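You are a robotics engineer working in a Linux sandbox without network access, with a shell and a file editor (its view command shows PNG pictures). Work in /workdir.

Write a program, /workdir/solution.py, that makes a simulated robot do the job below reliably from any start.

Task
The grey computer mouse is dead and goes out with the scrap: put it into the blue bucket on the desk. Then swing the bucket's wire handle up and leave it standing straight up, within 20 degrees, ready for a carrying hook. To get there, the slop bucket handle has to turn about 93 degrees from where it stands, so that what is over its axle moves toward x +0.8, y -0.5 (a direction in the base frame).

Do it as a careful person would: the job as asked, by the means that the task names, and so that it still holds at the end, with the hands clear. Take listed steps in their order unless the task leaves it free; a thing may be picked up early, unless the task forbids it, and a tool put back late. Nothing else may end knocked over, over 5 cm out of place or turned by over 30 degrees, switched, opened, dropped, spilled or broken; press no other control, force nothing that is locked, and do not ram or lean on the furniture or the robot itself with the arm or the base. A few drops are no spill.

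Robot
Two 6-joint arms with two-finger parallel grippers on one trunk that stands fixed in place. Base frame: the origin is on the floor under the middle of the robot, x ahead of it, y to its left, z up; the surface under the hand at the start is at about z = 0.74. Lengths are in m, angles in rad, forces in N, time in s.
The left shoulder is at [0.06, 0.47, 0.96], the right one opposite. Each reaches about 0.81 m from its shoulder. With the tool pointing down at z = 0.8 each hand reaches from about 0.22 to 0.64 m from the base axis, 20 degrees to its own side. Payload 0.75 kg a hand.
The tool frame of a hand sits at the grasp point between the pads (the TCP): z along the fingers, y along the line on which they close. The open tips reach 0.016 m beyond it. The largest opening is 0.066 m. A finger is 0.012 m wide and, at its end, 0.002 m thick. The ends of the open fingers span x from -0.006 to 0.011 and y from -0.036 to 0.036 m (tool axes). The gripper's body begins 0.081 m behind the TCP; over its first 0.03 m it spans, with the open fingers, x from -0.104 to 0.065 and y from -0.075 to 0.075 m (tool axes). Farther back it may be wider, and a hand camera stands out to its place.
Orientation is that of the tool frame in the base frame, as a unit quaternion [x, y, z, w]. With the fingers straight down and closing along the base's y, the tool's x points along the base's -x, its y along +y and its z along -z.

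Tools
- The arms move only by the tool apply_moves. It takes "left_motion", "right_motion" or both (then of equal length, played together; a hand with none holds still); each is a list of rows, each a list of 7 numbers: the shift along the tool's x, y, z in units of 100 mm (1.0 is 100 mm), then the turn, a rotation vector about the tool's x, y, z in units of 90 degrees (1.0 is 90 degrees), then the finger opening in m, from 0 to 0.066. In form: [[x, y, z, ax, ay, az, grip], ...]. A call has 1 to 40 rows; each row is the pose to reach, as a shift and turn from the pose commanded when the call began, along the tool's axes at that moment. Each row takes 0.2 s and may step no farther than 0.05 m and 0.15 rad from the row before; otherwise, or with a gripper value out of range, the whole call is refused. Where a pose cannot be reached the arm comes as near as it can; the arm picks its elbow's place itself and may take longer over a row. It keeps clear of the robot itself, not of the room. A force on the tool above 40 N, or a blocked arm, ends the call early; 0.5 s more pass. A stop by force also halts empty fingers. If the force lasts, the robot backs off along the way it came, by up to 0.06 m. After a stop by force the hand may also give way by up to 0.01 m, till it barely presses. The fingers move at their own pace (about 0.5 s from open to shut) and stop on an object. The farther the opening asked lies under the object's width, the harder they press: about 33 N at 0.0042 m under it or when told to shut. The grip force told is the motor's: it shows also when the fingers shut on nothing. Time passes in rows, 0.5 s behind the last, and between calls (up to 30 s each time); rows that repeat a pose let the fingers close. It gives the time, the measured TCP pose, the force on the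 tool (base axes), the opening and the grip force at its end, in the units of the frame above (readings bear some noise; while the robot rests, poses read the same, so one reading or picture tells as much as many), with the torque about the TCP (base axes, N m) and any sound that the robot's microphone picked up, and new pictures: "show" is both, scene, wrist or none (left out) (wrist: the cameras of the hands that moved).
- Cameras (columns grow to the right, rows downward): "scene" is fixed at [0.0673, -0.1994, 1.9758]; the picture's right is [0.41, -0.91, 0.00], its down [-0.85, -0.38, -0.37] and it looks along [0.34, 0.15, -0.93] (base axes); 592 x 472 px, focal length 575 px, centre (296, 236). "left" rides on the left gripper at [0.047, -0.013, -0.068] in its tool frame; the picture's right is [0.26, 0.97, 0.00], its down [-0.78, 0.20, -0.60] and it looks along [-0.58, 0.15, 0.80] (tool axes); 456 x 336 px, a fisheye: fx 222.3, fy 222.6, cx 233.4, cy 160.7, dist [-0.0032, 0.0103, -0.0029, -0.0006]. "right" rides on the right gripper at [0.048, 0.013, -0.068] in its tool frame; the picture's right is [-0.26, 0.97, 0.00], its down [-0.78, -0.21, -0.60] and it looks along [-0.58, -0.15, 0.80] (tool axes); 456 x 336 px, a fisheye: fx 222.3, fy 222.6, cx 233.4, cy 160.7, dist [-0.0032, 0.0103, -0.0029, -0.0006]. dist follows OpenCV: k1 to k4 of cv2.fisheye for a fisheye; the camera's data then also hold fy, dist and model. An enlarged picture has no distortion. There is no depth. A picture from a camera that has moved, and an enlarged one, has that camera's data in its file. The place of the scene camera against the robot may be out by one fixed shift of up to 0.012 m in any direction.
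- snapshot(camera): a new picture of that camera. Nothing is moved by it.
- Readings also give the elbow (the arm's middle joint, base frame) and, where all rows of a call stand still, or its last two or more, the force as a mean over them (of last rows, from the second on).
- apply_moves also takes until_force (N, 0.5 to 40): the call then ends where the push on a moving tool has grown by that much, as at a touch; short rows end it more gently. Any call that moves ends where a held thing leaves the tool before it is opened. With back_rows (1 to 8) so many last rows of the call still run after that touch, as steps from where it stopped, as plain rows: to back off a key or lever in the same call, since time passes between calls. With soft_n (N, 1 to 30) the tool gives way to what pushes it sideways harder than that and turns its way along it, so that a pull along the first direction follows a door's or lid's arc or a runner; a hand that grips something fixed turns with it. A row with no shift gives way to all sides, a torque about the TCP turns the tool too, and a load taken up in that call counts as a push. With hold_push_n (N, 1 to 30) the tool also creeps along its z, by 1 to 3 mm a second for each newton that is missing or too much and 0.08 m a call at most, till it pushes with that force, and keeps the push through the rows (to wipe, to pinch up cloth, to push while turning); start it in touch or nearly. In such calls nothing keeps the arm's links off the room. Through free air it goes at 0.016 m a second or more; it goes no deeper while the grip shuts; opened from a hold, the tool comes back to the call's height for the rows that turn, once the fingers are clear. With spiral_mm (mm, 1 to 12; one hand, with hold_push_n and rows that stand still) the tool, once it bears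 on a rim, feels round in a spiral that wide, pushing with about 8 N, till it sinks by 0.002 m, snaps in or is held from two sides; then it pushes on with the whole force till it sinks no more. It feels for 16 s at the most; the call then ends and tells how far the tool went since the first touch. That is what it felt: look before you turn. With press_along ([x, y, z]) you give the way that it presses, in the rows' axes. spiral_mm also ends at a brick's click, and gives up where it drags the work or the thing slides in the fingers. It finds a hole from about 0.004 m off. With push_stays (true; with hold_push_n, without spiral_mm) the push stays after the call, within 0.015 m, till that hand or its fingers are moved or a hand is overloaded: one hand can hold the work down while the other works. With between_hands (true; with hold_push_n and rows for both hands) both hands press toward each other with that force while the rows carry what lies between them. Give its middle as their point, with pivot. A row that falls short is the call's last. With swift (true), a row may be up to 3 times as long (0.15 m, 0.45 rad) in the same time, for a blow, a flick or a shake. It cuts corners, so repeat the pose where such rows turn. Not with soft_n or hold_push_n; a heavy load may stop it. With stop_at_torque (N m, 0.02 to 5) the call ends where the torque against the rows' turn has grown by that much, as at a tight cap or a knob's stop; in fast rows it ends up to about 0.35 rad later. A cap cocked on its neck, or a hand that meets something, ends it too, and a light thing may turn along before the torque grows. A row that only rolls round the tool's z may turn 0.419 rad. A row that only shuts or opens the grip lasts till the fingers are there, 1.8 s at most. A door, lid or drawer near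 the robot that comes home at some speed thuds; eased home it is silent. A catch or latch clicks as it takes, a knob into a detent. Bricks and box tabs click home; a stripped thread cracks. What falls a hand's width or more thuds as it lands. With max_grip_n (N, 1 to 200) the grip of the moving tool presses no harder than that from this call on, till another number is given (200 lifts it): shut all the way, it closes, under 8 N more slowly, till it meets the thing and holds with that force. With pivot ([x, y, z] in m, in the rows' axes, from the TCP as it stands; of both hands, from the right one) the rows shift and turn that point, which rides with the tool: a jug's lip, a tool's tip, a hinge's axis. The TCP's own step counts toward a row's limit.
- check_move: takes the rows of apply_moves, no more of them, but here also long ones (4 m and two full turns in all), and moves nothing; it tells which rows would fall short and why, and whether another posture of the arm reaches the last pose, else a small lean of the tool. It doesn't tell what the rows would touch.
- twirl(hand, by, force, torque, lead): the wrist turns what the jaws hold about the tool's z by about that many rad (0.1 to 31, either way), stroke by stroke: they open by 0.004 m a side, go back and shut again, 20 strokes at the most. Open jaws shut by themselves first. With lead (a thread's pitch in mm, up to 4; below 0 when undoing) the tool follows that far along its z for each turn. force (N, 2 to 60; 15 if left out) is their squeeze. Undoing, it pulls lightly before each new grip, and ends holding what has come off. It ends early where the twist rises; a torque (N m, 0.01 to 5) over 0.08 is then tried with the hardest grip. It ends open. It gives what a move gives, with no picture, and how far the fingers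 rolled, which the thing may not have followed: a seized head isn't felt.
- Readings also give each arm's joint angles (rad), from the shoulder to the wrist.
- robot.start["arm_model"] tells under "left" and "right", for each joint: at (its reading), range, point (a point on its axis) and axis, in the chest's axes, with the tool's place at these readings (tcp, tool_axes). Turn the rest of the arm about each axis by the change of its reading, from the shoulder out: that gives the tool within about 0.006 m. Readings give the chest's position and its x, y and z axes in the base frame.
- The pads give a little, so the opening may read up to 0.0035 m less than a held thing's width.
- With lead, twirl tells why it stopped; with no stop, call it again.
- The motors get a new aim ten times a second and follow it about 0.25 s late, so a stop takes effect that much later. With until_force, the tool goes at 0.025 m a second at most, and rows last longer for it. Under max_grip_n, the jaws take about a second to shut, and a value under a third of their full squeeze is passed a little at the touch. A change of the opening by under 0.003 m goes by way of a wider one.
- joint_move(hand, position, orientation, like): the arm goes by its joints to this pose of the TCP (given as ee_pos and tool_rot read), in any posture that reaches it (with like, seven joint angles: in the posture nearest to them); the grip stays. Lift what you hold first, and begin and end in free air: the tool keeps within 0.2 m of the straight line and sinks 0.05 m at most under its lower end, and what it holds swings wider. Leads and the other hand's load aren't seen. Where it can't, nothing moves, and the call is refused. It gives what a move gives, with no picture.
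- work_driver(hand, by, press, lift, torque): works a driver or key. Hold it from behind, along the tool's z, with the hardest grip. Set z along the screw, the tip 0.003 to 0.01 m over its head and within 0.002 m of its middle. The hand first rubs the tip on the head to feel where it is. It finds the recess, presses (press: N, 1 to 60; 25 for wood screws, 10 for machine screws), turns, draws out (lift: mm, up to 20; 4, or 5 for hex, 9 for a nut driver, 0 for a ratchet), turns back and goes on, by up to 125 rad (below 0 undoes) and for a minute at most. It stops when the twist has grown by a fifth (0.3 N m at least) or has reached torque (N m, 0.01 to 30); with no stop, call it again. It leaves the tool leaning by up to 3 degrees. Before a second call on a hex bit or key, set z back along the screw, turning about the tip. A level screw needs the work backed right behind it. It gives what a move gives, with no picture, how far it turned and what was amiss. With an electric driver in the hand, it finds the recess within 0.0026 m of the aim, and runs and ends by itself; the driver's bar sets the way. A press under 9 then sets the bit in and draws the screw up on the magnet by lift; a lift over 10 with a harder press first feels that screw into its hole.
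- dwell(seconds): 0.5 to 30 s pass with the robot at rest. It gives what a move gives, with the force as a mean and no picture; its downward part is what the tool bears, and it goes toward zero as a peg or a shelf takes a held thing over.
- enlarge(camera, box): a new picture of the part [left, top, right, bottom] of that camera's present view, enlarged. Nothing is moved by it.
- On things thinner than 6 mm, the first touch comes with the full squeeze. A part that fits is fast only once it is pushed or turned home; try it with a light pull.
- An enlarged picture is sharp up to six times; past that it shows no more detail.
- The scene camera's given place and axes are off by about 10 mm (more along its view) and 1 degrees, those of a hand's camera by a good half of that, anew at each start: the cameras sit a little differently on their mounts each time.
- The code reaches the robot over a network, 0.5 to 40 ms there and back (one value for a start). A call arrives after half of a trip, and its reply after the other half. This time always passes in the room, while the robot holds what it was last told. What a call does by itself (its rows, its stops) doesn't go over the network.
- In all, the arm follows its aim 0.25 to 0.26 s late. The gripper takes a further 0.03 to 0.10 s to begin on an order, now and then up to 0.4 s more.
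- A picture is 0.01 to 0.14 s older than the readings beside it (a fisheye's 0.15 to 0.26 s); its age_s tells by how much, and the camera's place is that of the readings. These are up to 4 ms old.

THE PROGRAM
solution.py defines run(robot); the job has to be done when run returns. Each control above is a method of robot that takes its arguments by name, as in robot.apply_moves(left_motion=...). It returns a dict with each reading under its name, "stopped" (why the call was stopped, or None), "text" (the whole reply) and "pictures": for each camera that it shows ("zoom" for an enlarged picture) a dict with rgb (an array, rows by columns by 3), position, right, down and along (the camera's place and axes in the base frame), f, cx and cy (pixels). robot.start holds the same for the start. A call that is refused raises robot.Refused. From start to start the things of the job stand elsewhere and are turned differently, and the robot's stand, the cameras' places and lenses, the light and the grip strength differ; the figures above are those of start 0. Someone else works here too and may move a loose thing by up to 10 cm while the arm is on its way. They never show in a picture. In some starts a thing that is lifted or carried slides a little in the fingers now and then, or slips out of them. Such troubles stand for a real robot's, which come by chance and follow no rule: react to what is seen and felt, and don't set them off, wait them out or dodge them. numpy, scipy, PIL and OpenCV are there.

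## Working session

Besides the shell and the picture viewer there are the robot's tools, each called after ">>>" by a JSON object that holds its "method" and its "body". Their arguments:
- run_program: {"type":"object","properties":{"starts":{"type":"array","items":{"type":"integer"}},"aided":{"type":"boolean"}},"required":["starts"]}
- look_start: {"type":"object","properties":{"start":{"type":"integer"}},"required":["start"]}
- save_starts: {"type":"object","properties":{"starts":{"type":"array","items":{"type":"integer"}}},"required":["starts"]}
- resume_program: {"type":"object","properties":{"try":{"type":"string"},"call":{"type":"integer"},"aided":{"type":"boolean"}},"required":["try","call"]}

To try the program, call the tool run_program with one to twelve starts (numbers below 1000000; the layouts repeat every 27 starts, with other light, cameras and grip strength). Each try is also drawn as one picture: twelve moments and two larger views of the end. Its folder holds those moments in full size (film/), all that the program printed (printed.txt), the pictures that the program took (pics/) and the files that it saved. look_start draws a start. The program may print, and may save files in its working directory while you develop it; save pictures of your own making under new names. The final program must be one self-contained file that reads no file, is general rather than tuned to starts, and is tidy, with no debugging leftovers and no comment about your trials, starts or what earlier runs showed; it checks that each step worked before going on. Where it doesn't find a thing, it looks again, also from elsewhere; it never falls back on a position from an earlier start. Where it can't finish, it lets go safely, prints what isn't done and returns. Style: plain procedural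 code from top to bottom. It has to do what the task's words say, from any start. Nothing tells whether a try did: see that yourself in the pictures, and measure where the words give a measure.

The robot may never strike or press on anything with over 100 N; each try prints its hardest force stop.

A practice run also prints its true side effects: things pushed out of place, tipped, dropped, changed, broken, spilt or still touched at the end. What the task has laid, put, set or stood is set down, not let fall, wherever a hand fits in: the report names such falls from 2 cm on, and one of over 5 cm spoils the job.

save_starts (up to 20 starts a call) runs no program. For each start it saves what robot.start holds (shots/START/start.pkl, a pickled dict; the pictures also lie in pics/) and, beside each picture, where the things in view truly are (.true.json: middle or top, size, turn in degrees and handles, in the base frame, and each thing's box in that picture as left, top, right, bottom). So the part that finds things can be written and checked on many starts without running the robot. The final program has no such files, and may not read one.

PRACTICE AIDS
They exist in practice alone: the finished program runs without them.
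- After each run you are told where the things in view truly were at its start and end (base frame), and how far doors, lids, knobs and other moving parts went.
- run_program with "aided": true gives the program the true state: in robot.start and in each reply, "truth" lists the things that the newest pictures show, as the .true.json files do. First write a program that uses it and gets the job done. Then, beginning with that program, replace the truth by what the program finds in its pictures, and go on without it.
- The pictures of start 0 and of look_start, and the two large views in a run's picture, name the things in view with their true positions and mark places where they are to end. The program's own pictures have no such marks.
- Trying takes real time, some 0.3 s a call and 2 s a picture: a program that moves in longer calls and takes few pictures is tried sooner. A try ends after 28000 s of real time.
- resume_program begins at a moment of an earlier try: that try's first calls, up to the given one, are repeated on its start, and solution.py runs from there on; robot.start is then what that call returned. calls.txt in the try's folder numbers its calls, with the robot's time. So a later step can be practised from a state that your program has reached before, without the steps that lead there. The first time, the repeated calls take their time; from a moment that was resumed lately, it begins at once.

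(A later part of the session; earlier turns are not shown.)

```bash
cd /workdir && wc -l dev/parts/*.py dev/*.py && cat dev/parts/10_head.py dev/parts/20_room.py
```

```text
  128 dev/parts/10_head.py
   59 dev/parts/20_room.py
  114 dev/parts/22_looks.py
  263 dev/parts/24_belief.py
  128 dev/parts/26_clear.py
  181 dev/parts/28_plan.py
  110 dev/parts/30_motion.py
   40 dev/ba.py
   23 dev/ba2.py
   73 dev/base.py
   31 dev/calib.py
   27 dev/errfit.py
   32 dev/feas.py
   21 dev/feas2.py
   13 dev/gridv.py
    7 dev/lg.py
   15 dev/mont.py
   33 dev/o2.py
   36 dev/ortho.py
   20 dev/p1.py
   20 dev/p2.py
   31 dev/p3.py
   29 dev/p4.py
   38 dev/p5.py
   38 dev/p6.py
   21 dev/p7.py
   19 dev/p8.py
   32 dev/p9.py
   31 dev/spy.py
    9 dev/summ.py
   13 dev/t1.py
   27 dev/t2.py
    9 dev/t3.py
    9 dev/t4.py
   40 dev/tune_bucket.py
   37 dev/tune_finger.py
   44 dev/tune_mouse.py
   32 dev/vt.py
 1833 total
import numpy as np
import cv2
from scipy.spatial import ConvexHull
from scipy.spatial.transform import Rotation

UP = np.array([0.0, 0.0, 1.0])
OPEN = 0.066
HANDS = ("left", "right")


class Unfinished(Exception):
    """A step could not be done."""


# ---------------------------------------------------------------- geometry

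def unit(v):
    v = np.asarray(v, float)
    return v / (np.linalg.norm(v, axis=-1, keepdims=True) + 1e-12)


def wrap(angle):
    return (angle + np.pi) % (2 * np.pi) - np.pi


def heading(angle):
    """The level direction(s) of these bearings."""
    return np.stack([np.cos(angle), np.sin(angle), np.zeros_like(angle, float)], -1)


def turn(axis, angle):
    """Rotation matrices about x, y or z (axis 0, 1 or 2)."""
    i, j = (axis + 1) % 3, (axis + 2) % 3
    m = np.zeros(np.shape(angle) + (3, 3))
    m[..., axis, axis] = 1
    m[..., i, i] = m[..., j, j] = np.cos(angle)
    m[..., j, i] = np.sin(angle)
    m[..., i, j] = -m[..., j, i]
    return m


def spin(vector):
    return Rotation.from_rotvec(vector).as_matrix()


def rotvec(matrix):
    return Rotation.from_matrix(matrix).as_rotvec()


def tool_axes(along, closing):
    """The tool's axes for fingers that point `along` and close as nearly along `closing` as they can."""
    z = unit(along)
    y = unit(closing - z * np.sum(z * closing, -1, keepdims=True))
    return np.stack([np.cross(y, z), y, np.broadcast_to(z, y.shape)], -1)


# ---------------------------------------------------------------- kinematics

SHOULDER = {"left": np.array([0.06, 0.47, 0.96]), "right": np.array([0.06, -0.47, 0.96])}
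JOINT_SIGN = {"left": np.array([-1, 1, 1, -1, 1, -1]), "right": np.ones(6)}
JOINT_LOW = np.array([-3.054, -1.815, 0.035, -3.054, -1.832, -3.054])
JOINT_HIGH = np.array([3.054, 1.221, 3.106, 3.054, 2.199, 3.054])
UPPER_ARM = np.array([0.05955, 0.0, 0.3])
FOREARM = 0.3
HAND = 0.19974
TOOL_IN_WRIST = turn(1, np.pi / 2)


def links(hand, q):
    """Origin and axes of upper arm, forearm, lower forearm, wrist and tool at the postures q."""
    upper = turn(2, q[..., 0]) @ turn(1, q[..., 1])
    fore = upper @ turn(1, q[..., 2] - np.pi / 2)
    lower = fore @ turn(0, q[..., 3])
    wrist = lower @ turn(1, q[..., 4])
    tool = wrist @ turn(0, q[..., 5]) @ TOOL_IN_WRIST
    elbow = SHOULDER[hand] + upper @ UPPER_ARM
    centre = elbow + fore[..., 0] * FOREARM
    return [(np.broadcast_to(SHOULDER[hand], elbow.shape), upper), (elbow, fore), (centre, lower),
            (centre, wrist), (centre + tool[..., 2] * HAND, tool)]


def tool_pose(hand, q):
    return links(hand, q)[-1]


def posture(hand, position, axes, flipped=False):
    """Joint angles (elbow up) for tool poses; NaN where a pose is out of reach."""
    w = position - axes[..., 2] * HAND - SHOULDER[hand]
    a, d = np.linalg.norm(UPPER_ARM), np.linalg.norm(w, axis=-1)
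    rise = np.arctan2(w[..., 2], np.hypot(w[..., 0], w[..., 1]))
    at_shoulder = np.arccos(np.clip((a * a + d * d - FOREARM ** 2) / (2 * a * d), -1, 1))
    dip = np.arccos(np.clip((FOREARM ** 2 + d * d - a * a) / (2 * FOREARM * d), -1, 1)) - rise
    waist = np.arctan2(w[..., 1], w[..., 0])
    shoulder = np.arctan2(UPPER_ARM[2], UPPER_ARM[0]) - rise - at_shoulder
    m = np.swapaxes(turn(2, waist) @ turn(1, dip), -1, -2) @ axes @ TOOL_IN_WRIST.T
    half = np.where(flipped, np.pi, 0.0)
    q = np.stack([waist, shoulder, dip - shoulder + np.pi / 2,
                  wrap(np.arctan2(m[..., 1, 0], -m[..., 2, 0]) + half),
                  np.arccos(np.clip(m[..., 0, 0], -1, 1)) * np.cos(half),
                  wrap(np.arctan2(m[..., 0, 1], m[..., 0, 2]) + half)], -1)
    return np.where((d < a + FOREARM)[..., None], q, np.nan)


def posture_near(hand, position, axes, near):
    """Of the two wrist postures for a pose, the one that continues from `near`."""
    both = [near + wrap(posture(hand, position, axes, flipped) - near) for flipped in (False, True)]
    first = np.abs(both[0] - near).sum(-1) <= np.abs(both[1] - near).sum(-1)
    return np.where(first[..., None], *both)


def joint_room(q):
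    """How far (rad) the postures are from the nearest joint limit or the stretched arm."""
    room = np.minimum(np.minimum(q - JOINT_LOW, JOINT_HIGH - q).min(-1), q[..., 2] - 0.3)
    return np.nan_to_num(room, nan=-1.0)


def straight(hand, q, position, axes, step=0.01):
    """Postures that take the tool from posture q along a straight line to a pose."""
    p0, r0 = tool_pose(hand, q)
    twist = rotvec(axes @ r0.T)
    n = int(max(np.linalg.norm(position - p0) / step, np.linalg.norm(twist) / (5 * step))) + 1
    path = []
    for t in np.arange(1, n + 1) / n:
        q = posture_near(hand, p0 + t * (position - p0), spin(t * twist) @ r0, q)
        path.append(q)


# ---------------------------------------------------------------- shapes of the room and the robot

DESK_TOP = 0.74
BEAM_FRONT, BEAM_TOP = 0.19, 0.835    # the beam that the arms stand on
# Furniture, measured from the desk's own origin, which is found in the scene picture: x, y and z ranges.
FURNITURE = np.array([
    [[0.597, 1.2], [-0.75, 0.75], [0.815, 0.842]],   # monitor riser
    [[0.66, 1.2], [-0.7, 0.11], [0.0, 0.87]],        # monitor foot
    [[0.65, 0.8], [0.4, 0.56], [0.0, 0.95]],         # mug
    [[0.57, 1.2], [-0.75, 0.75], [1.3, 2.0]],        # overhead shelf
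    [[0.5, 0.7], [-0.65, -0.35], [1.42, 1.48]],      # scanner flap
    [[0.345, 0.56], [0.385, 0.635], [0.0, 0.85]],    # computer
    [[0.19, 0.31], [0.385, 0.435], [0.0, 0.78]],     # card rack
    [[0.36, 1.0], [0.68, 1.0], [0.0, 1.05]],         # side frames
    [[0.36, 1.0], [-1.2, -0.68], [0.0, 1.05]],
    [[0.53, 1.0], [0.68, 1.0], [0.0, 2.0]],
    [[0.53, 1.0], [-1.0, -0.68], [0.0, 2.0]],
    [[0.47, 0.57], [-0.77, -0.6], [1.02, 1.23]],     # headphones
    [[0.33, 0.6], [-0.95, -0.66], [1.23, 1.6]],      # microphone
])
SHELF_FRONT, SHELF_TOP = 0.6, 1.34
MONITOR_CENTRE, MONITOR_RADIUS, MONITOR_HALF = np.array([0.064, -0.232]), 0.72, 0.48
CUT_OUT = np.array([[0.298, 0.14], [0.291, 0.18], [0.275, 0.21], [0.25, 0.243], [0.21, 0.272], [0.19, 0.295]])

BUCKET_FLOOR, BUCKET_TOP, AXLE_HEIGHT = 0.747, 1.005, 0.985
FOOT_RADIUS, MOUTH_RADIUS, RIM_RADIUS, SPOUT_RADIUS = 0.102, 0.134, 0.139, 0.1485
WIRE_RADIUS, WIRE_THICK, GRIP_HALF, GRIP_THICK = 0.146, 0.002, 0.044, 0.0095
HANDLE_DOWN = np.radians(-3)

PINCH = np.array([0.04, 0.0, 0.022])      # where the pads meet the mouse's button block, in the mouse's axes
PAD = 0.006                               # how far beyond the TCP the pads take it
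MOUSE_BALLS = np.array([[x, y, 0.018, 0.018] for x, y in
                        [(-0.042, 0.0), (-0.02, -0.022), (-0.02, 0.013), (0.01, -0.018), (0.01, 0.013), (0.042, 0.0)]])
LINK_BALLS = [
    np.array([[0, 0, z, 0.04] for z in (0.12, 0.18, 0.24, 0.3)] + [[0.06, 0, 0.3, 0.045]]),
    np.array([[0.04, 0, 0, 0.034], [0.075, 0, 0, 0.03]] + [[x, 0, 0, 0.021] for x in (0.1, 0.125, 0.15, 0.175)]),
    np.array([[x, y, 0, 0.026] for x in (-0.095, -0.07, -0.045) for y in (-0.01, 0.01)]),
    np.array([[x, 0, 0, 0.034] for x in (-0.005, 0.025, 0.055)]),
    np.array([[0, 0, -0.12, 0.03], [-0.045, 0, -0.12, 0.018]]
             + [[0, y, -0.093, 0.022] for y in (-0.06, -0.03, 0, 0.03, 0.06)]
             + [[x, y, z, r] for x, z, r in ((0.053, -0.077, 0.015), (-0.09, -0.103, 0.021), (-0.07, -0.112, 0.021))
                for y in (-0.01, 0.01)]),
]
FINGER_BALLS = np.array([[-0.002, 0.009, -0.028, 0.013], [-0.015, 0.012, -0.055, 0.017], [0.006, 0.012, -0.055, 0.017],
                         [0.002, 0.002, 0.011, 0.005], [0.0, 0.005, -0.006, 0.009]])
LINK_ENDS = np.cumsum([len(balls) for balls in LINK_BALLS])


def arm_balls(hand, q, opening=OPEN, load=None):
    """Centres and radii of balls that fill the arm, its fingers and a held mouse at the postures q."""
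    finger = FINGER_BALLS + [0, opening / 2, 0, 0]
    on_tool = [LINK_BALLS[4], finger, finger * [1, -1, 1, 1]]
    if load is not None:
        on_tool.append(np.column_stack([load[0] + MOUSE_BALLS[:, :3] @ load[1].T, MOUSE_BALLS[:, 3]]))
    balls = LINK_BALLS[:4] + [np.vstack(on_tool)]
    centres = [p[..., None, :] + b[:, :3] @ np.swapaxes(r, -1, -2) for (p, r), b in zip(links(hand, q), balls)]
    return np.concatenate(centres, -2), np.concatenate(balls)[:, 3]
```

```bash
cd /workdir && cat dev/parts/22_looks.py dev/parts/24_belief.py
```

```text
# ---------------------------------------------------------------- how things look

def solid(points, shade, against=0):
    """A convex part. `against` is 1 if it is lighter than any background, -1 if darker, else 0."""
    hull = ConvexHull(points)
    edges = [(i, j, *np.delete(corners, k)) for i, corners in enumerate(hull.simplices)
             for k, j in enumerate(hull.neighbors[i]) if i < j]
    edges = np.array(edges)
    return {"faces": np.unique(hull.equations.round(5), axis=0), "sides": hull.equations[edges[:, :2]],
            "ends": hull.points[edges[:, 2:]], "middle": hull.points.mean(0), "shade": shade, "against": against}


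def ring(a, b, z, count=24, centre=(0.0, 0.0)):
    return heading(np.arange(count) * 2 * np.pi / count) * [a, b, 0] + [*centre, z]


def dome(centre, a, b, c):
    return np.vstack([ring(a * np.cos(t), b * np.cos(t), centre[2] + c * np.sin(t), 20, centre[:2])
                      for t in np.linspace(0, 1.4, 6)])


def prism(profile, y0, y1):
    return np.array([[x, y, z] for x, z in profile for y in (y0, y1)])


def strokes(corners, z):
    corners = np.column_stack([corners, np.full(len(corners), z)])
    return np.stack([corners[:-1], corners[1:]], 1)


BUTTON = [(0.002, 0.0305), (-0.0012, 0.0363), (0.02, 0.0348), (0.028, 0.0327), (0.0555, 0.019), (0.057, 0.0155), (0.0535, 0.0142)]
MOUSE_PARTS = [
    solid(np.vstack([ring(0.0582, 0.0313, z, 20, (-0.003, 0.0)) for z in (0.001, 0.0055)]), 0, -1),
    solid(dome((-0.003, 0.0, 0.0057), 0.057, 0.03, 0.031), 2),
    solid(dome((-0.0117, -0.0153, 0.0025), 0.037, 0.024, 0.0215), 1),
    solid(prism(BUTTON, 0.0036, 0.0205), 3),
    solid(prism(BUTTON, -0.0036, -0.0205), 3),
    solid(prism(ring(0.006, 0.006, 0, 10, (0.0265, 0.0298))[:, :2], -0.0032, 0.0032), 0, -1),
]
MOUSE_SKIN = np.unique(np.vstack([part["ends"][:, 0] for part in MOUSE_PARTS]), axis=0)
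BUCKET_PARTS = [
    solid(np.vstack([ring(FOOT_RADIUS, FOOT_RADIUS, DESK_TOP, 36), ring(MOUTH_RADIUS, MOUTH_RADIUS, BUCKET_TOP - 0.006, 36)]), 1, 1),
    solid(np.vstack([np.vstack([ring(RIM_RADIUS, RIM_RADIUS, z, 48), ring(0.045, 0.045, z, 24, (0.045 - SPOUT_RADIUS, 0))])
                     for z in (BUCKET_TOP - 0.01, BUCKET_TOP - 0.002)]), 1, 1),
]
GRIP_PARTS = [solid(prism(ring(GRIP_THICK, GRIP_THICK, 0, 12, (WIRE_RADIUS, 0))[:, :2], -GRIP_HALF, GRIP_HALF), 1, 1)]
WIRE = strokes(WIRE_RADIUS * heading(np.linspace(-1.5, 1.5, 41))[:, :2], 0.0)
FINGER_TIP = np.array([[x, y, z] for x, z in ((0.008, 0.0138), (-0.003, 0.0166)) for y in (-0.0004, 0.0002)]
                      + [[x, y, -0.033] for x in (0.0188, -0.0147) for y in (0.002, 0.018)])
FINGER_ROOT = np.array([[x, y, z] for x, z in ((0.019, -0.03), (-0.014, -0.03), (0.026, -0.05), (0.022, -0.075), (-0.034, -0.075))
                        for y in (0.002, 0.026)])
DESK_LINES = np.vstack([
    strokes(np.vstack([CUT_OUT[::-1] * [1, -1], CUT_OUT]), DESK_TOP),
    strokes([(0.77, -0.063), (0.684, 0.098), (0.665, 0.091), (0.798, -0.231), (0.665, -0.555), (0.684, -0.561), (0.77, -0.401)], 0.845),
    strokes(ring(0.032, 0.032, 0, 16, (0.238, -0.62))[:, :2], DESK_TOP),
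    *[strokes(np.array([(0.172, 0.64), (0.188, 0.678), (0.23, 0.695), (0.55, 0.695)]) * [1, side], DESK_TOP) for side in (1, -1)],
    strokes([(0.19, 0.39), (0.307, 0.39), (0.307, 0.432), (0.19, 0.432)], 0.748),
])
# The size (m) of the details by which each thing is told.
GRAIN = {"mouse": 0.002, "bucket": 0.005, "handle": 0.003, "desk": 0.006, "left": 0.0008, "right": 0.0008}


def finger_parts(points, width):
    return [solid((points + [0, width / 2, 0]) * [1, side, 1], 0) for side in (1, -1)]


def parts_of(world, thing):
    if thing in HANDS:
        return finger_parts(FINGER_TIP, world[thing]["width"])
    return {"mouse": MOUSE_PARTS, "bucket": BUCKET_PARTS, "handle": GRIP_PARTS, "desk": []}[thing]


def crossing(part, points, eye, margin=0.0):
    """Where the lines from the points (0) to the eye (1) enter and leave a part; NaN if they miss it."""
    normals, offsets = part["faces"][:, :3], part["faces"][:, 3] - margin
    rate = (eye - points) @ normals.T + 1e-12
    at = -(points @ normals.T + offsets) / rate
    enter, leave = np.where(rate < 0, at, -np.inf).max(1), np.where(rate > 0, at, np.inf).min(1)
    return np.where(enter < leave, [enter, leave], np.nan)


def dotted(ends, spacing):
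    """Points at even spacing on these strokes, and the strokes' directions there."""
    along = ends[:, 1] - ends[:, 0]
    run = np.r_[0, np.cumsum(np.linalg.norm(along, axis=1))]
    marks = np.arange(spacing / 2, run[-1], spacing)
    k = np.searchsorted(run, marks) - 1
    return ends[k, 0] + unit(along[k]) * (marks - run[k])[:, None], unit(along[k])


def silhouette(parts, eye, spacing):
    """Rows of point, direction and contrast (1: lighter inside, -1: darker, 0: either) on the parts' visible outlines."""
    rows = []
    for part in parts:
        facing = part["sides"] @ np.r_[eye, 1] > 0
        points, along = dotted(part["ends"][facing[:, 0] != facing[:, 1]], spacing)
        along *= np.sign(np.sum(np.cross(along, points - eye) * (points - part["middle"]), 1))[:, None]
        contrast, depth, shown = np.full(len(points), part["against"]), np.full(len(points), -np.inf), np.ones(len(points), bool)
        for other in parts:
            if other is not part:
                leave = crossing(other, points, eye)[1]
                nearer = leave > depth
                depth[nearer], contrast[nearer] = leave[nearer], np.sign(part["shade"] - other["shade"])
                shown[nearer] = part["shade"] != other["shade"]
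        rows.append(np.column_stack([points, along, contrast])[shown & (depth < 0)])
    return np.vstack(rows)


def wire_outline(eye, spacing):
    points, along = dotted(WIRE[np.abs(WIRE[:, :, 1]).min(1) > GRIP_HALF], 2 * spacing)
    aside = WIRE_THICK * unit(np.cross(along, points - eye))
    return np.vstack([np.column_stack([points + side * aside, side * along, np.zeros(len(points))]) for side in (1, -1)])


# ---------------------------------------------------------------- what is believed, and how surely

# The unknowns, with how far off each may be at first. An arm's joints are off by a steady part and by
# a part ("play") that changes with the posture; cameras by a shift and a turn in their own axes.
DOUBT = {
    "desk": [0.1, 0.3],
    "bucket": [0.3, 0.3, 3.0],
    "handle": [0.02],
    "mouse": [0.3, 0.3, 0.0015, 3.0, 0.015, 0.015],
    "scene camera": [0.008, 0.008, 0.014, 0.011, 0.011, 0.011],
    **{hand + part: doubt for hand in HANDS for part, doubt in (
        ("", [0.014, 0.022, 0.03, 0.045, 0.05, 0.05]),
        (" play", [0.004, 0.005, 0.007, 0.008, 0.008, 0.008]),
        (" camera", [0.004, 0.004, 0.006, 0.008, 0.008, 0.008]))},
}
ENDS = np.cumsum([len(doubt) for doubt in DOUBT.values()])
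SLOT = {name: slice(end - len(doubt), end) for (name, doubt), end in zip(DOUBT.items(), ENDS)}


def chain(a, b):
    """The pose b, given in the frame a."""
    return a[0] + (a[1] @ b[0][..., None])[..., 0], a[1] @ b[1]


def inverse(a):
    return -a[1].T @ a[0], a[1].T


def camera_pose(picture):
    return np.array(picture["position"]), Rotation.from_matrix(
        np.column_stack([picture[k] for k in ("right", "down", "along")])).as_matrix()


def frame(world, name, state=None):
    """Origin and axes of a thing, a hand or a camera, by the believed state or by other states."""
    state = world["state"] if state is None else state
    v = state[..., SLOT[name]]
    if name in HANDS:
        return tool_pose(name, world[name]["read"] + v + state[..., SLOT[name + " play"]])
    if name.endswith("camera"):
        mounted = chain(world[name], (v[..., :3], spin(v[..., 3:])))
        return mounted if name == "scene camera" else chain(frame(world, name.split()[0], state), mounted)
    if name == "mouse":
        axes = turn(2, v[..., 3]) @ turn(0, v[..., 4]) @ turn(1, v[..., 5])
        pose = v[..., :3] - axes @ PINCH, axes
        return chain(frame(world, world["holder"], state), pose) if world["holder"] else pose
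    if name == "handle":
        return chain(frame(world, "bucket", state), (AXLE_HEIGHT * UP, turn(1, -v[..., 0])))
    return v[..., :2] @ np.eye(2, 3), turn(2, v[..., 2] if name == "bucket" else 0 * v[..., 0])


def other_hand(hand):
    return HANDS[hand == "left"]


def joint_error(world, hand):
    return world["state"][SLOT[hand]] + world["state"][SLOT[hand + " play"]]


def joints(world, hand):
    """The angles at which an arm's joints are believed to stand."""
    return world[hand]["read"] + joint_error(world, hand)


def load_of(world, hand):
    """The mouse's pose in the tool frame, if that hand holds it."""
    return chain(inverse(frame(world, hand)), frame(world, "mouse")) if world["holder"] == hand else None


def loosened(cover, name, doubt):
    """The covariance with more doubt about one of the unknowns."""
    cover = cover.copy()
    cover[SLOT[name], SLOT[name]] += np.diag(np.square(doubt))
    return cover


def assume(world, name, values, doubt):
    """Begin anew with one of the unknowns."""
    world["state"][SLOT[name]] = values
    world["cover"][SLOT[name], :] = world["cover"][:, SLOT[name]] = 0
    world["cover"] = loosened(world["cover"], name, doubt)


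def pixels(picture, eye, points):
    x, y, z = np.moveaxis((points - eye[0][..., None, :]) @ eye[1], -1, 0)
    if picture.get("model") == "fisheye":
        off = np.hypot(x, y) + 1e-9
        angle = np.arctan2(off, z)
        scale = angle * np.polyval([*picture["dist"][::-1], 1], np.minimum(angle, 1.5) ** 2) / off
    else:
        scale = 1 / np.maximum(z, 1e-3)
    return np.stack([picture["cx"] + picture["f"] * scale * x, picture["cy"] + picture.get("fy", picture["f"]) * scale * y], -1)


def sighted(world, picture, thing, points, state):
    """The pixels of points that are given in a thing's own frame."""
    origin, axes = frame(world, thing, state)
    eye = frame(world, picture["camera"] + " camera", state)
    return pixels(picture, eye, origin[..., None, :] + points @ np.swapaxes(axes, -1, -2))


def outline(world, picture, thing, state):
    """The edges that a thing would show: their points, pixels, outward normals and contrasts, and pixels per metre."""
    camera = picture["camera"]
    eye, (origin, axes) = frame(world, camera + " camera", state), frame(world, thing, state)
    spacing = 1.5 * GRAIN[thing]
    if thing == "desk":
        rows = np.pad(np.hstack(dotted(DESK_LINES, spacing)), ((0, 0), (0, 1)))
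    else:
        rows = silhouette(parts_of(world, thing), (eye[0] - origin) @ axes, spacing)
    if thing == "handle":
        rows = np.vstack([rows, wire_outline((eye[0] - origin) @ axes, spacing)])
    points = origin + rows[:, :3] @ axes.T
    at = pixels(picture, eye, points)
    normals = unit(pixels(picture, eye, points + 1e-4 * rows[:, 3:6] @ axes.T) - at)[:, ::-1] * [1, -1]
    height, width = picture["clear"].shape
    shown = picture["clear"][np.clip(at[:, 1], 0, height - 1).astype(int), np.clip(at[:, 0], 0, width - 1).astype(int)]
    if thing in HANDS:
        shown = rows[:, 2] > FINGER_ROOT[:, 2].max()
    elif thing != "bucket":
        centre, turned = frame(world, "bucket", state)
        enter = [crossing(part, (points - centre) @ turned, (eye[0] - centre) @ turned)[0] for part in BUCKET_PARTS]
        shown &= (np.linalg.norm((points - centre)[:, :2], axis=1) < FOOT_RADIUS) | ~np.any((np.array(enter) > 0) & (np.array(enter) < 1), 0)
    return {"thing": thing, "points": rows[shown, :3], "at": at[shown], "normals": normals[shown], "contrast": rows[shown, 6],
            "scale": picture["f"] / np.linalg.norm(points.mean(0) - eye[0]), "whole": len(rows)}


def settle(world, picture, marks, state, cover):
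    """The state that best fits both the belief and the edges found, its covariance, and what misfit is left."""
    trust = np.linalg.inv(cover)
    for _ in range(3):
        trials = state + 1e-5 * np.eye(len(state) + 1, len(state))
        misfit = np.hstack([np.sum((sighted(world, picture, m["thing"], m["points"], trials) - m["found"]) * m["normals"], -1) / m["blur"]
                            for m in marks])
        slope, misfit = (misfit[:-1] - misfit[-1]) / 1e-5, misfit[-1]
        share = np.hstack([m["weight"] * min(1.0, 12 / (m["weight"].sum() + 1)) for m in marks])
        weight = share / (1 + misfit ** 2)
        sharpness = trust + (slope * weight) @ slope.T
        state = state - np.linalg.solve(sharpness, trust @ (state - world["state"]) + slope @ (weight * misfit))
    change = state - world["state"]
    return state, np.linalg.inv(sharpness), change @ trust @ change + share @ np.log1p(misfit ** 2)


# ---------------------------------------------------------------- finding things in pictures

def prepared(world, camera, picture):
    """A picture with a mask of what the robot itself does not hide."""
    picture = dict(picture, camera=camera)
    eye = frame(world, camera + " camera")
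    clear = np.zeros(picture["rgb"].shape[:2], np.uint8)
    clear[3:-3, 3:-3] = 1
    for hand in HANDS:
        if hand == camera:
            for part in finger_parts(FINGER_TIP, world[hand]["width"]) + finger_parts(FINGER_ROOT, world[hand]["width"]):
                rim = cv2.convexHull(sighted(world, picture, hand, dotted(part["ends"], 0.002)[0], None).astype(np.int32))
                cv2.polylines(cv2.fillConvexPoly(clear, rim, 0), [rim], True, 0, 7)
        else:
            for centre, radius in zip(*arm_balls(hand, joints(world, hand))):
                if (centre - eye[0]) @ eye[1][:, 2] > 0.05:
                    u, v = pixels(picture, eye, centre[None])[0]
                    cv2.circle(clear, (int(u), int(v)), int(picture["f"] * (radius + 0.012) / np.linalg.norm(centre - eye[0])), 0, -1)
    if camera == "scene":
        shelf = SHELF_FRONT + frame(world, "desk")[0][0]
        for slab in (grid([shelf, shelf + 0.4], [-0.8, 1.0], [SHELF_TOP]), grid([-0.1, BEAM_FRONT], [-0.6, 0.6], [BEAM_TOP])):
            cv2.fillConvexPoly(clear, cv2.convexHull(pixels(picture, eye, slab).astype(np.int32)), 0)
    else:
        clear &= cv2.circle(np.zeros_like(clear), (int(picture["cx"]), int(picture["cy"])), int(1.04 * picture["f"]), 1, -1)
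    picture["clear"] = clear > 0
    return picture


def slopes(picture, thing, blur):
    """The picture's gradient, in units of the least that counts as an edge: of blueness for the bucket, else of brightness."""
    rgb = cv2.GaussianBlur(picture["rgb"].astype(np.float32), (0, 0), blur)
    grey = rgb.mean(2)
    patch = (int(8 * blur) | 1,) * 2
    tone, gain = grey, float(blur) / 0.012 / (cv2.blur(grey, patch) + 20)
    if thing == "bucket":
        blue = (rgb[..., 2] - rgb[..., 0]) / (rgb[..., 2] + 15)
        cast = np.median(blue[np.abs(blue) < 0.25])
        tone = rgb[..., 2] * (1 - cast) - rgb[..., 0]
        gain *= 0.4 * np.clip((0.22 + cast - cv2.erode(blue, np.ones(patch))) / 0.08, 0, 1)
    return np.dstack(np.gradient(tone)[::-1]) * gain[..., None]


def seek(world, picture, thing, states, reach):
    """Shift a thing's outline over the picture, by up to `reach` (m), for each of these states: (score, state, edges), best first."""
    drawn = [(state, outline(world, picture, thing, state)) for state in states]
    cell = max(GRAIN[thing] * drawn[0][1]["scale"], 1.0)
    g = slopes(picture, thing, max(0.7, 0.35 * cell))
    size = np.linalg.norm(g, axis=2)
    u, v = np.moveaxis(g / (size[..., None] + 1e-6), -1, 0)
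    field = np.dstack([u, v, u * u - v * v, 2 * u * v]) * (size ** 2 / (size ** 2 + 1))[..., None]
    field = cv2.GaussianBlur(cv2.resize(field, None, fx=1 / cell, fy=1 / cell, interpolation=cv2.INTER_AREA), (0, 0), 0.7)
    span = int(reach * drawn[0][1]["scale"] / cell)
    finds = []
    for state, edges in drawn:
        if len(edges["at"]) < 12:
            continue
        cells = np.round((edges["at"] + 0.5) / cell - 0.5).astype(int)
        corner, (u, v), sign = cells.min(0), edges["normals"].T, edges["contrast"]
        stamp = np.zeros((*(cells.max(0) - corner + 1)[::-1], 4), np.float32)
        even = 1 - 0.4 * np.abs(sign)
        np.add.at(stamp, tuple((cells - corner).T[::-1]), np.column_stack([-0.6 * sign * u, -0.6 * sign * v, even * (u * u - v * v), even * 2 * u * v]))
        window = cv2.warpAffine(field, np.column_stack([np.eye(2), span - corner]), (stamp.shape[1] + 2 * span, stamp.shape[0] + 2 * span))
        _, score, _, where = cv2.minMaxLoc(cv2.matchTemplate(window, stamp, cv2.TM_CCORR))
        edges["found"] = edges["at"] + (np.array(where) - span) * cell
        finds.append((score / np.sqrt(len(cells) * edges["whole"]), state, edges))
    return sorted(finds, key=lambda find: -find[0])


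def match(gradient, edges, blur):
    """Look across each expected edge for the real one, about `blur` pixels off."""
    steps = np.linspace(-2.5, 2.5, 21) * max(blur, 1.0)
    spots = (edges["at"][:, None] + steps[:, None] * edges["normals"][:, None]).astype(np.float32)
    g = cv2.remap(gradient, spots, None, cv2.INTER_LINEAR)
    across = np.sum(g * edges["normals"][:, None], -1)
    across = np.where(edges["contrast"][:, None] == 0, np.abs(across), np.maximum(-across * edges["contrast"][:, None], 0))
    worth = (across ** 2 / (np.sum(g * g, -1) + 1e-6)) ** 4 * across ** 2 / (across ** 2 + 1)
    before, here, after = across[:, :-2], across[:, 1:-1], across[:, 2:]
    worth = worth[:, 1:-1] * (here >= before) * (here > after)
    best = np.arange(len(g)), np.argmax(worth * here ** 0.3 * np.exp(-0.25 * (steps[1:-1] / steps[14]) ** 2), 1)
    part = 0.5 * (before - after)[best] / np.minimum((before - 2 * here + after)[best], -1e-6)
    off = steps[1:-1][best[1]] + np.clip(part, -0.5, 0.5) * (steps[1] - steps[0])
    return dict(edges, found=edges["at"] + off[:, None] * edges["normals"], weight=worth[best], blur=blur, off=off)


def refine(world, picture, find, cover):
    """Fit a find to the picture's edges: the share of its outline that is borne out, the state and the matched edges."""
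    _, state, edges = find
    grain = max(GRAIN[edges["thing"]] * edges["scale"], 1.0)
    gradient = slopes(picture, edges["thing"], max(0.7, 0.25 * grain))
    pins = [dict(edges, normals=np.tile(way, (len(edges["at"]), 1)), weight=np.full(len(edges["at"]), 1e4), blur=2 * grain)
            for way in np.eye(2)]
    for _ in range(2):
        state = settle(world, picture, pins, state, cover)[0]
    for share in (1.5, 1.0, 0.7, 0.5, 0.35, 0.3):
        edges = outline(world, picture, edges["thing"], state)
        if len(edges["at"]) < 12:
            return 0.0, state, edges
        edges = match(gradient, edges, max(share * grain, 0.6))
        state = settle(world, picture, [edges], state, cover)[0]
    borne = edges["weight"] * np.exp(-0.25 * (edges["off"] / edges["blur"]) ** 2)
    return borne.sum() / max(len(borne), 0.5 * edges["whole"]), state, edges


def guessed(world, name, values):
    """States like the believed one, but for these values of one unknown."""
    states = np.tile(world["state"], (len(values), 1))
    states[:, SLOT[name]] = values
    return states


def grid(*axes):
    return np.stack(np.meshgrid(*axes, indexing="ij"), -1).reshape(-1, len(axes))


def believe(world, picture, marks, state, loose):
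    """Take matched edges into the belief; as a thing that was moved, if they do not agree with what was known."""
    still, moved = (settle(world, picture, marks, state, cover) for cover in (world["cover"], loose))
    world["state"], world["cover"], _ = still if still[2] < moved[2] + 12 else moved
```

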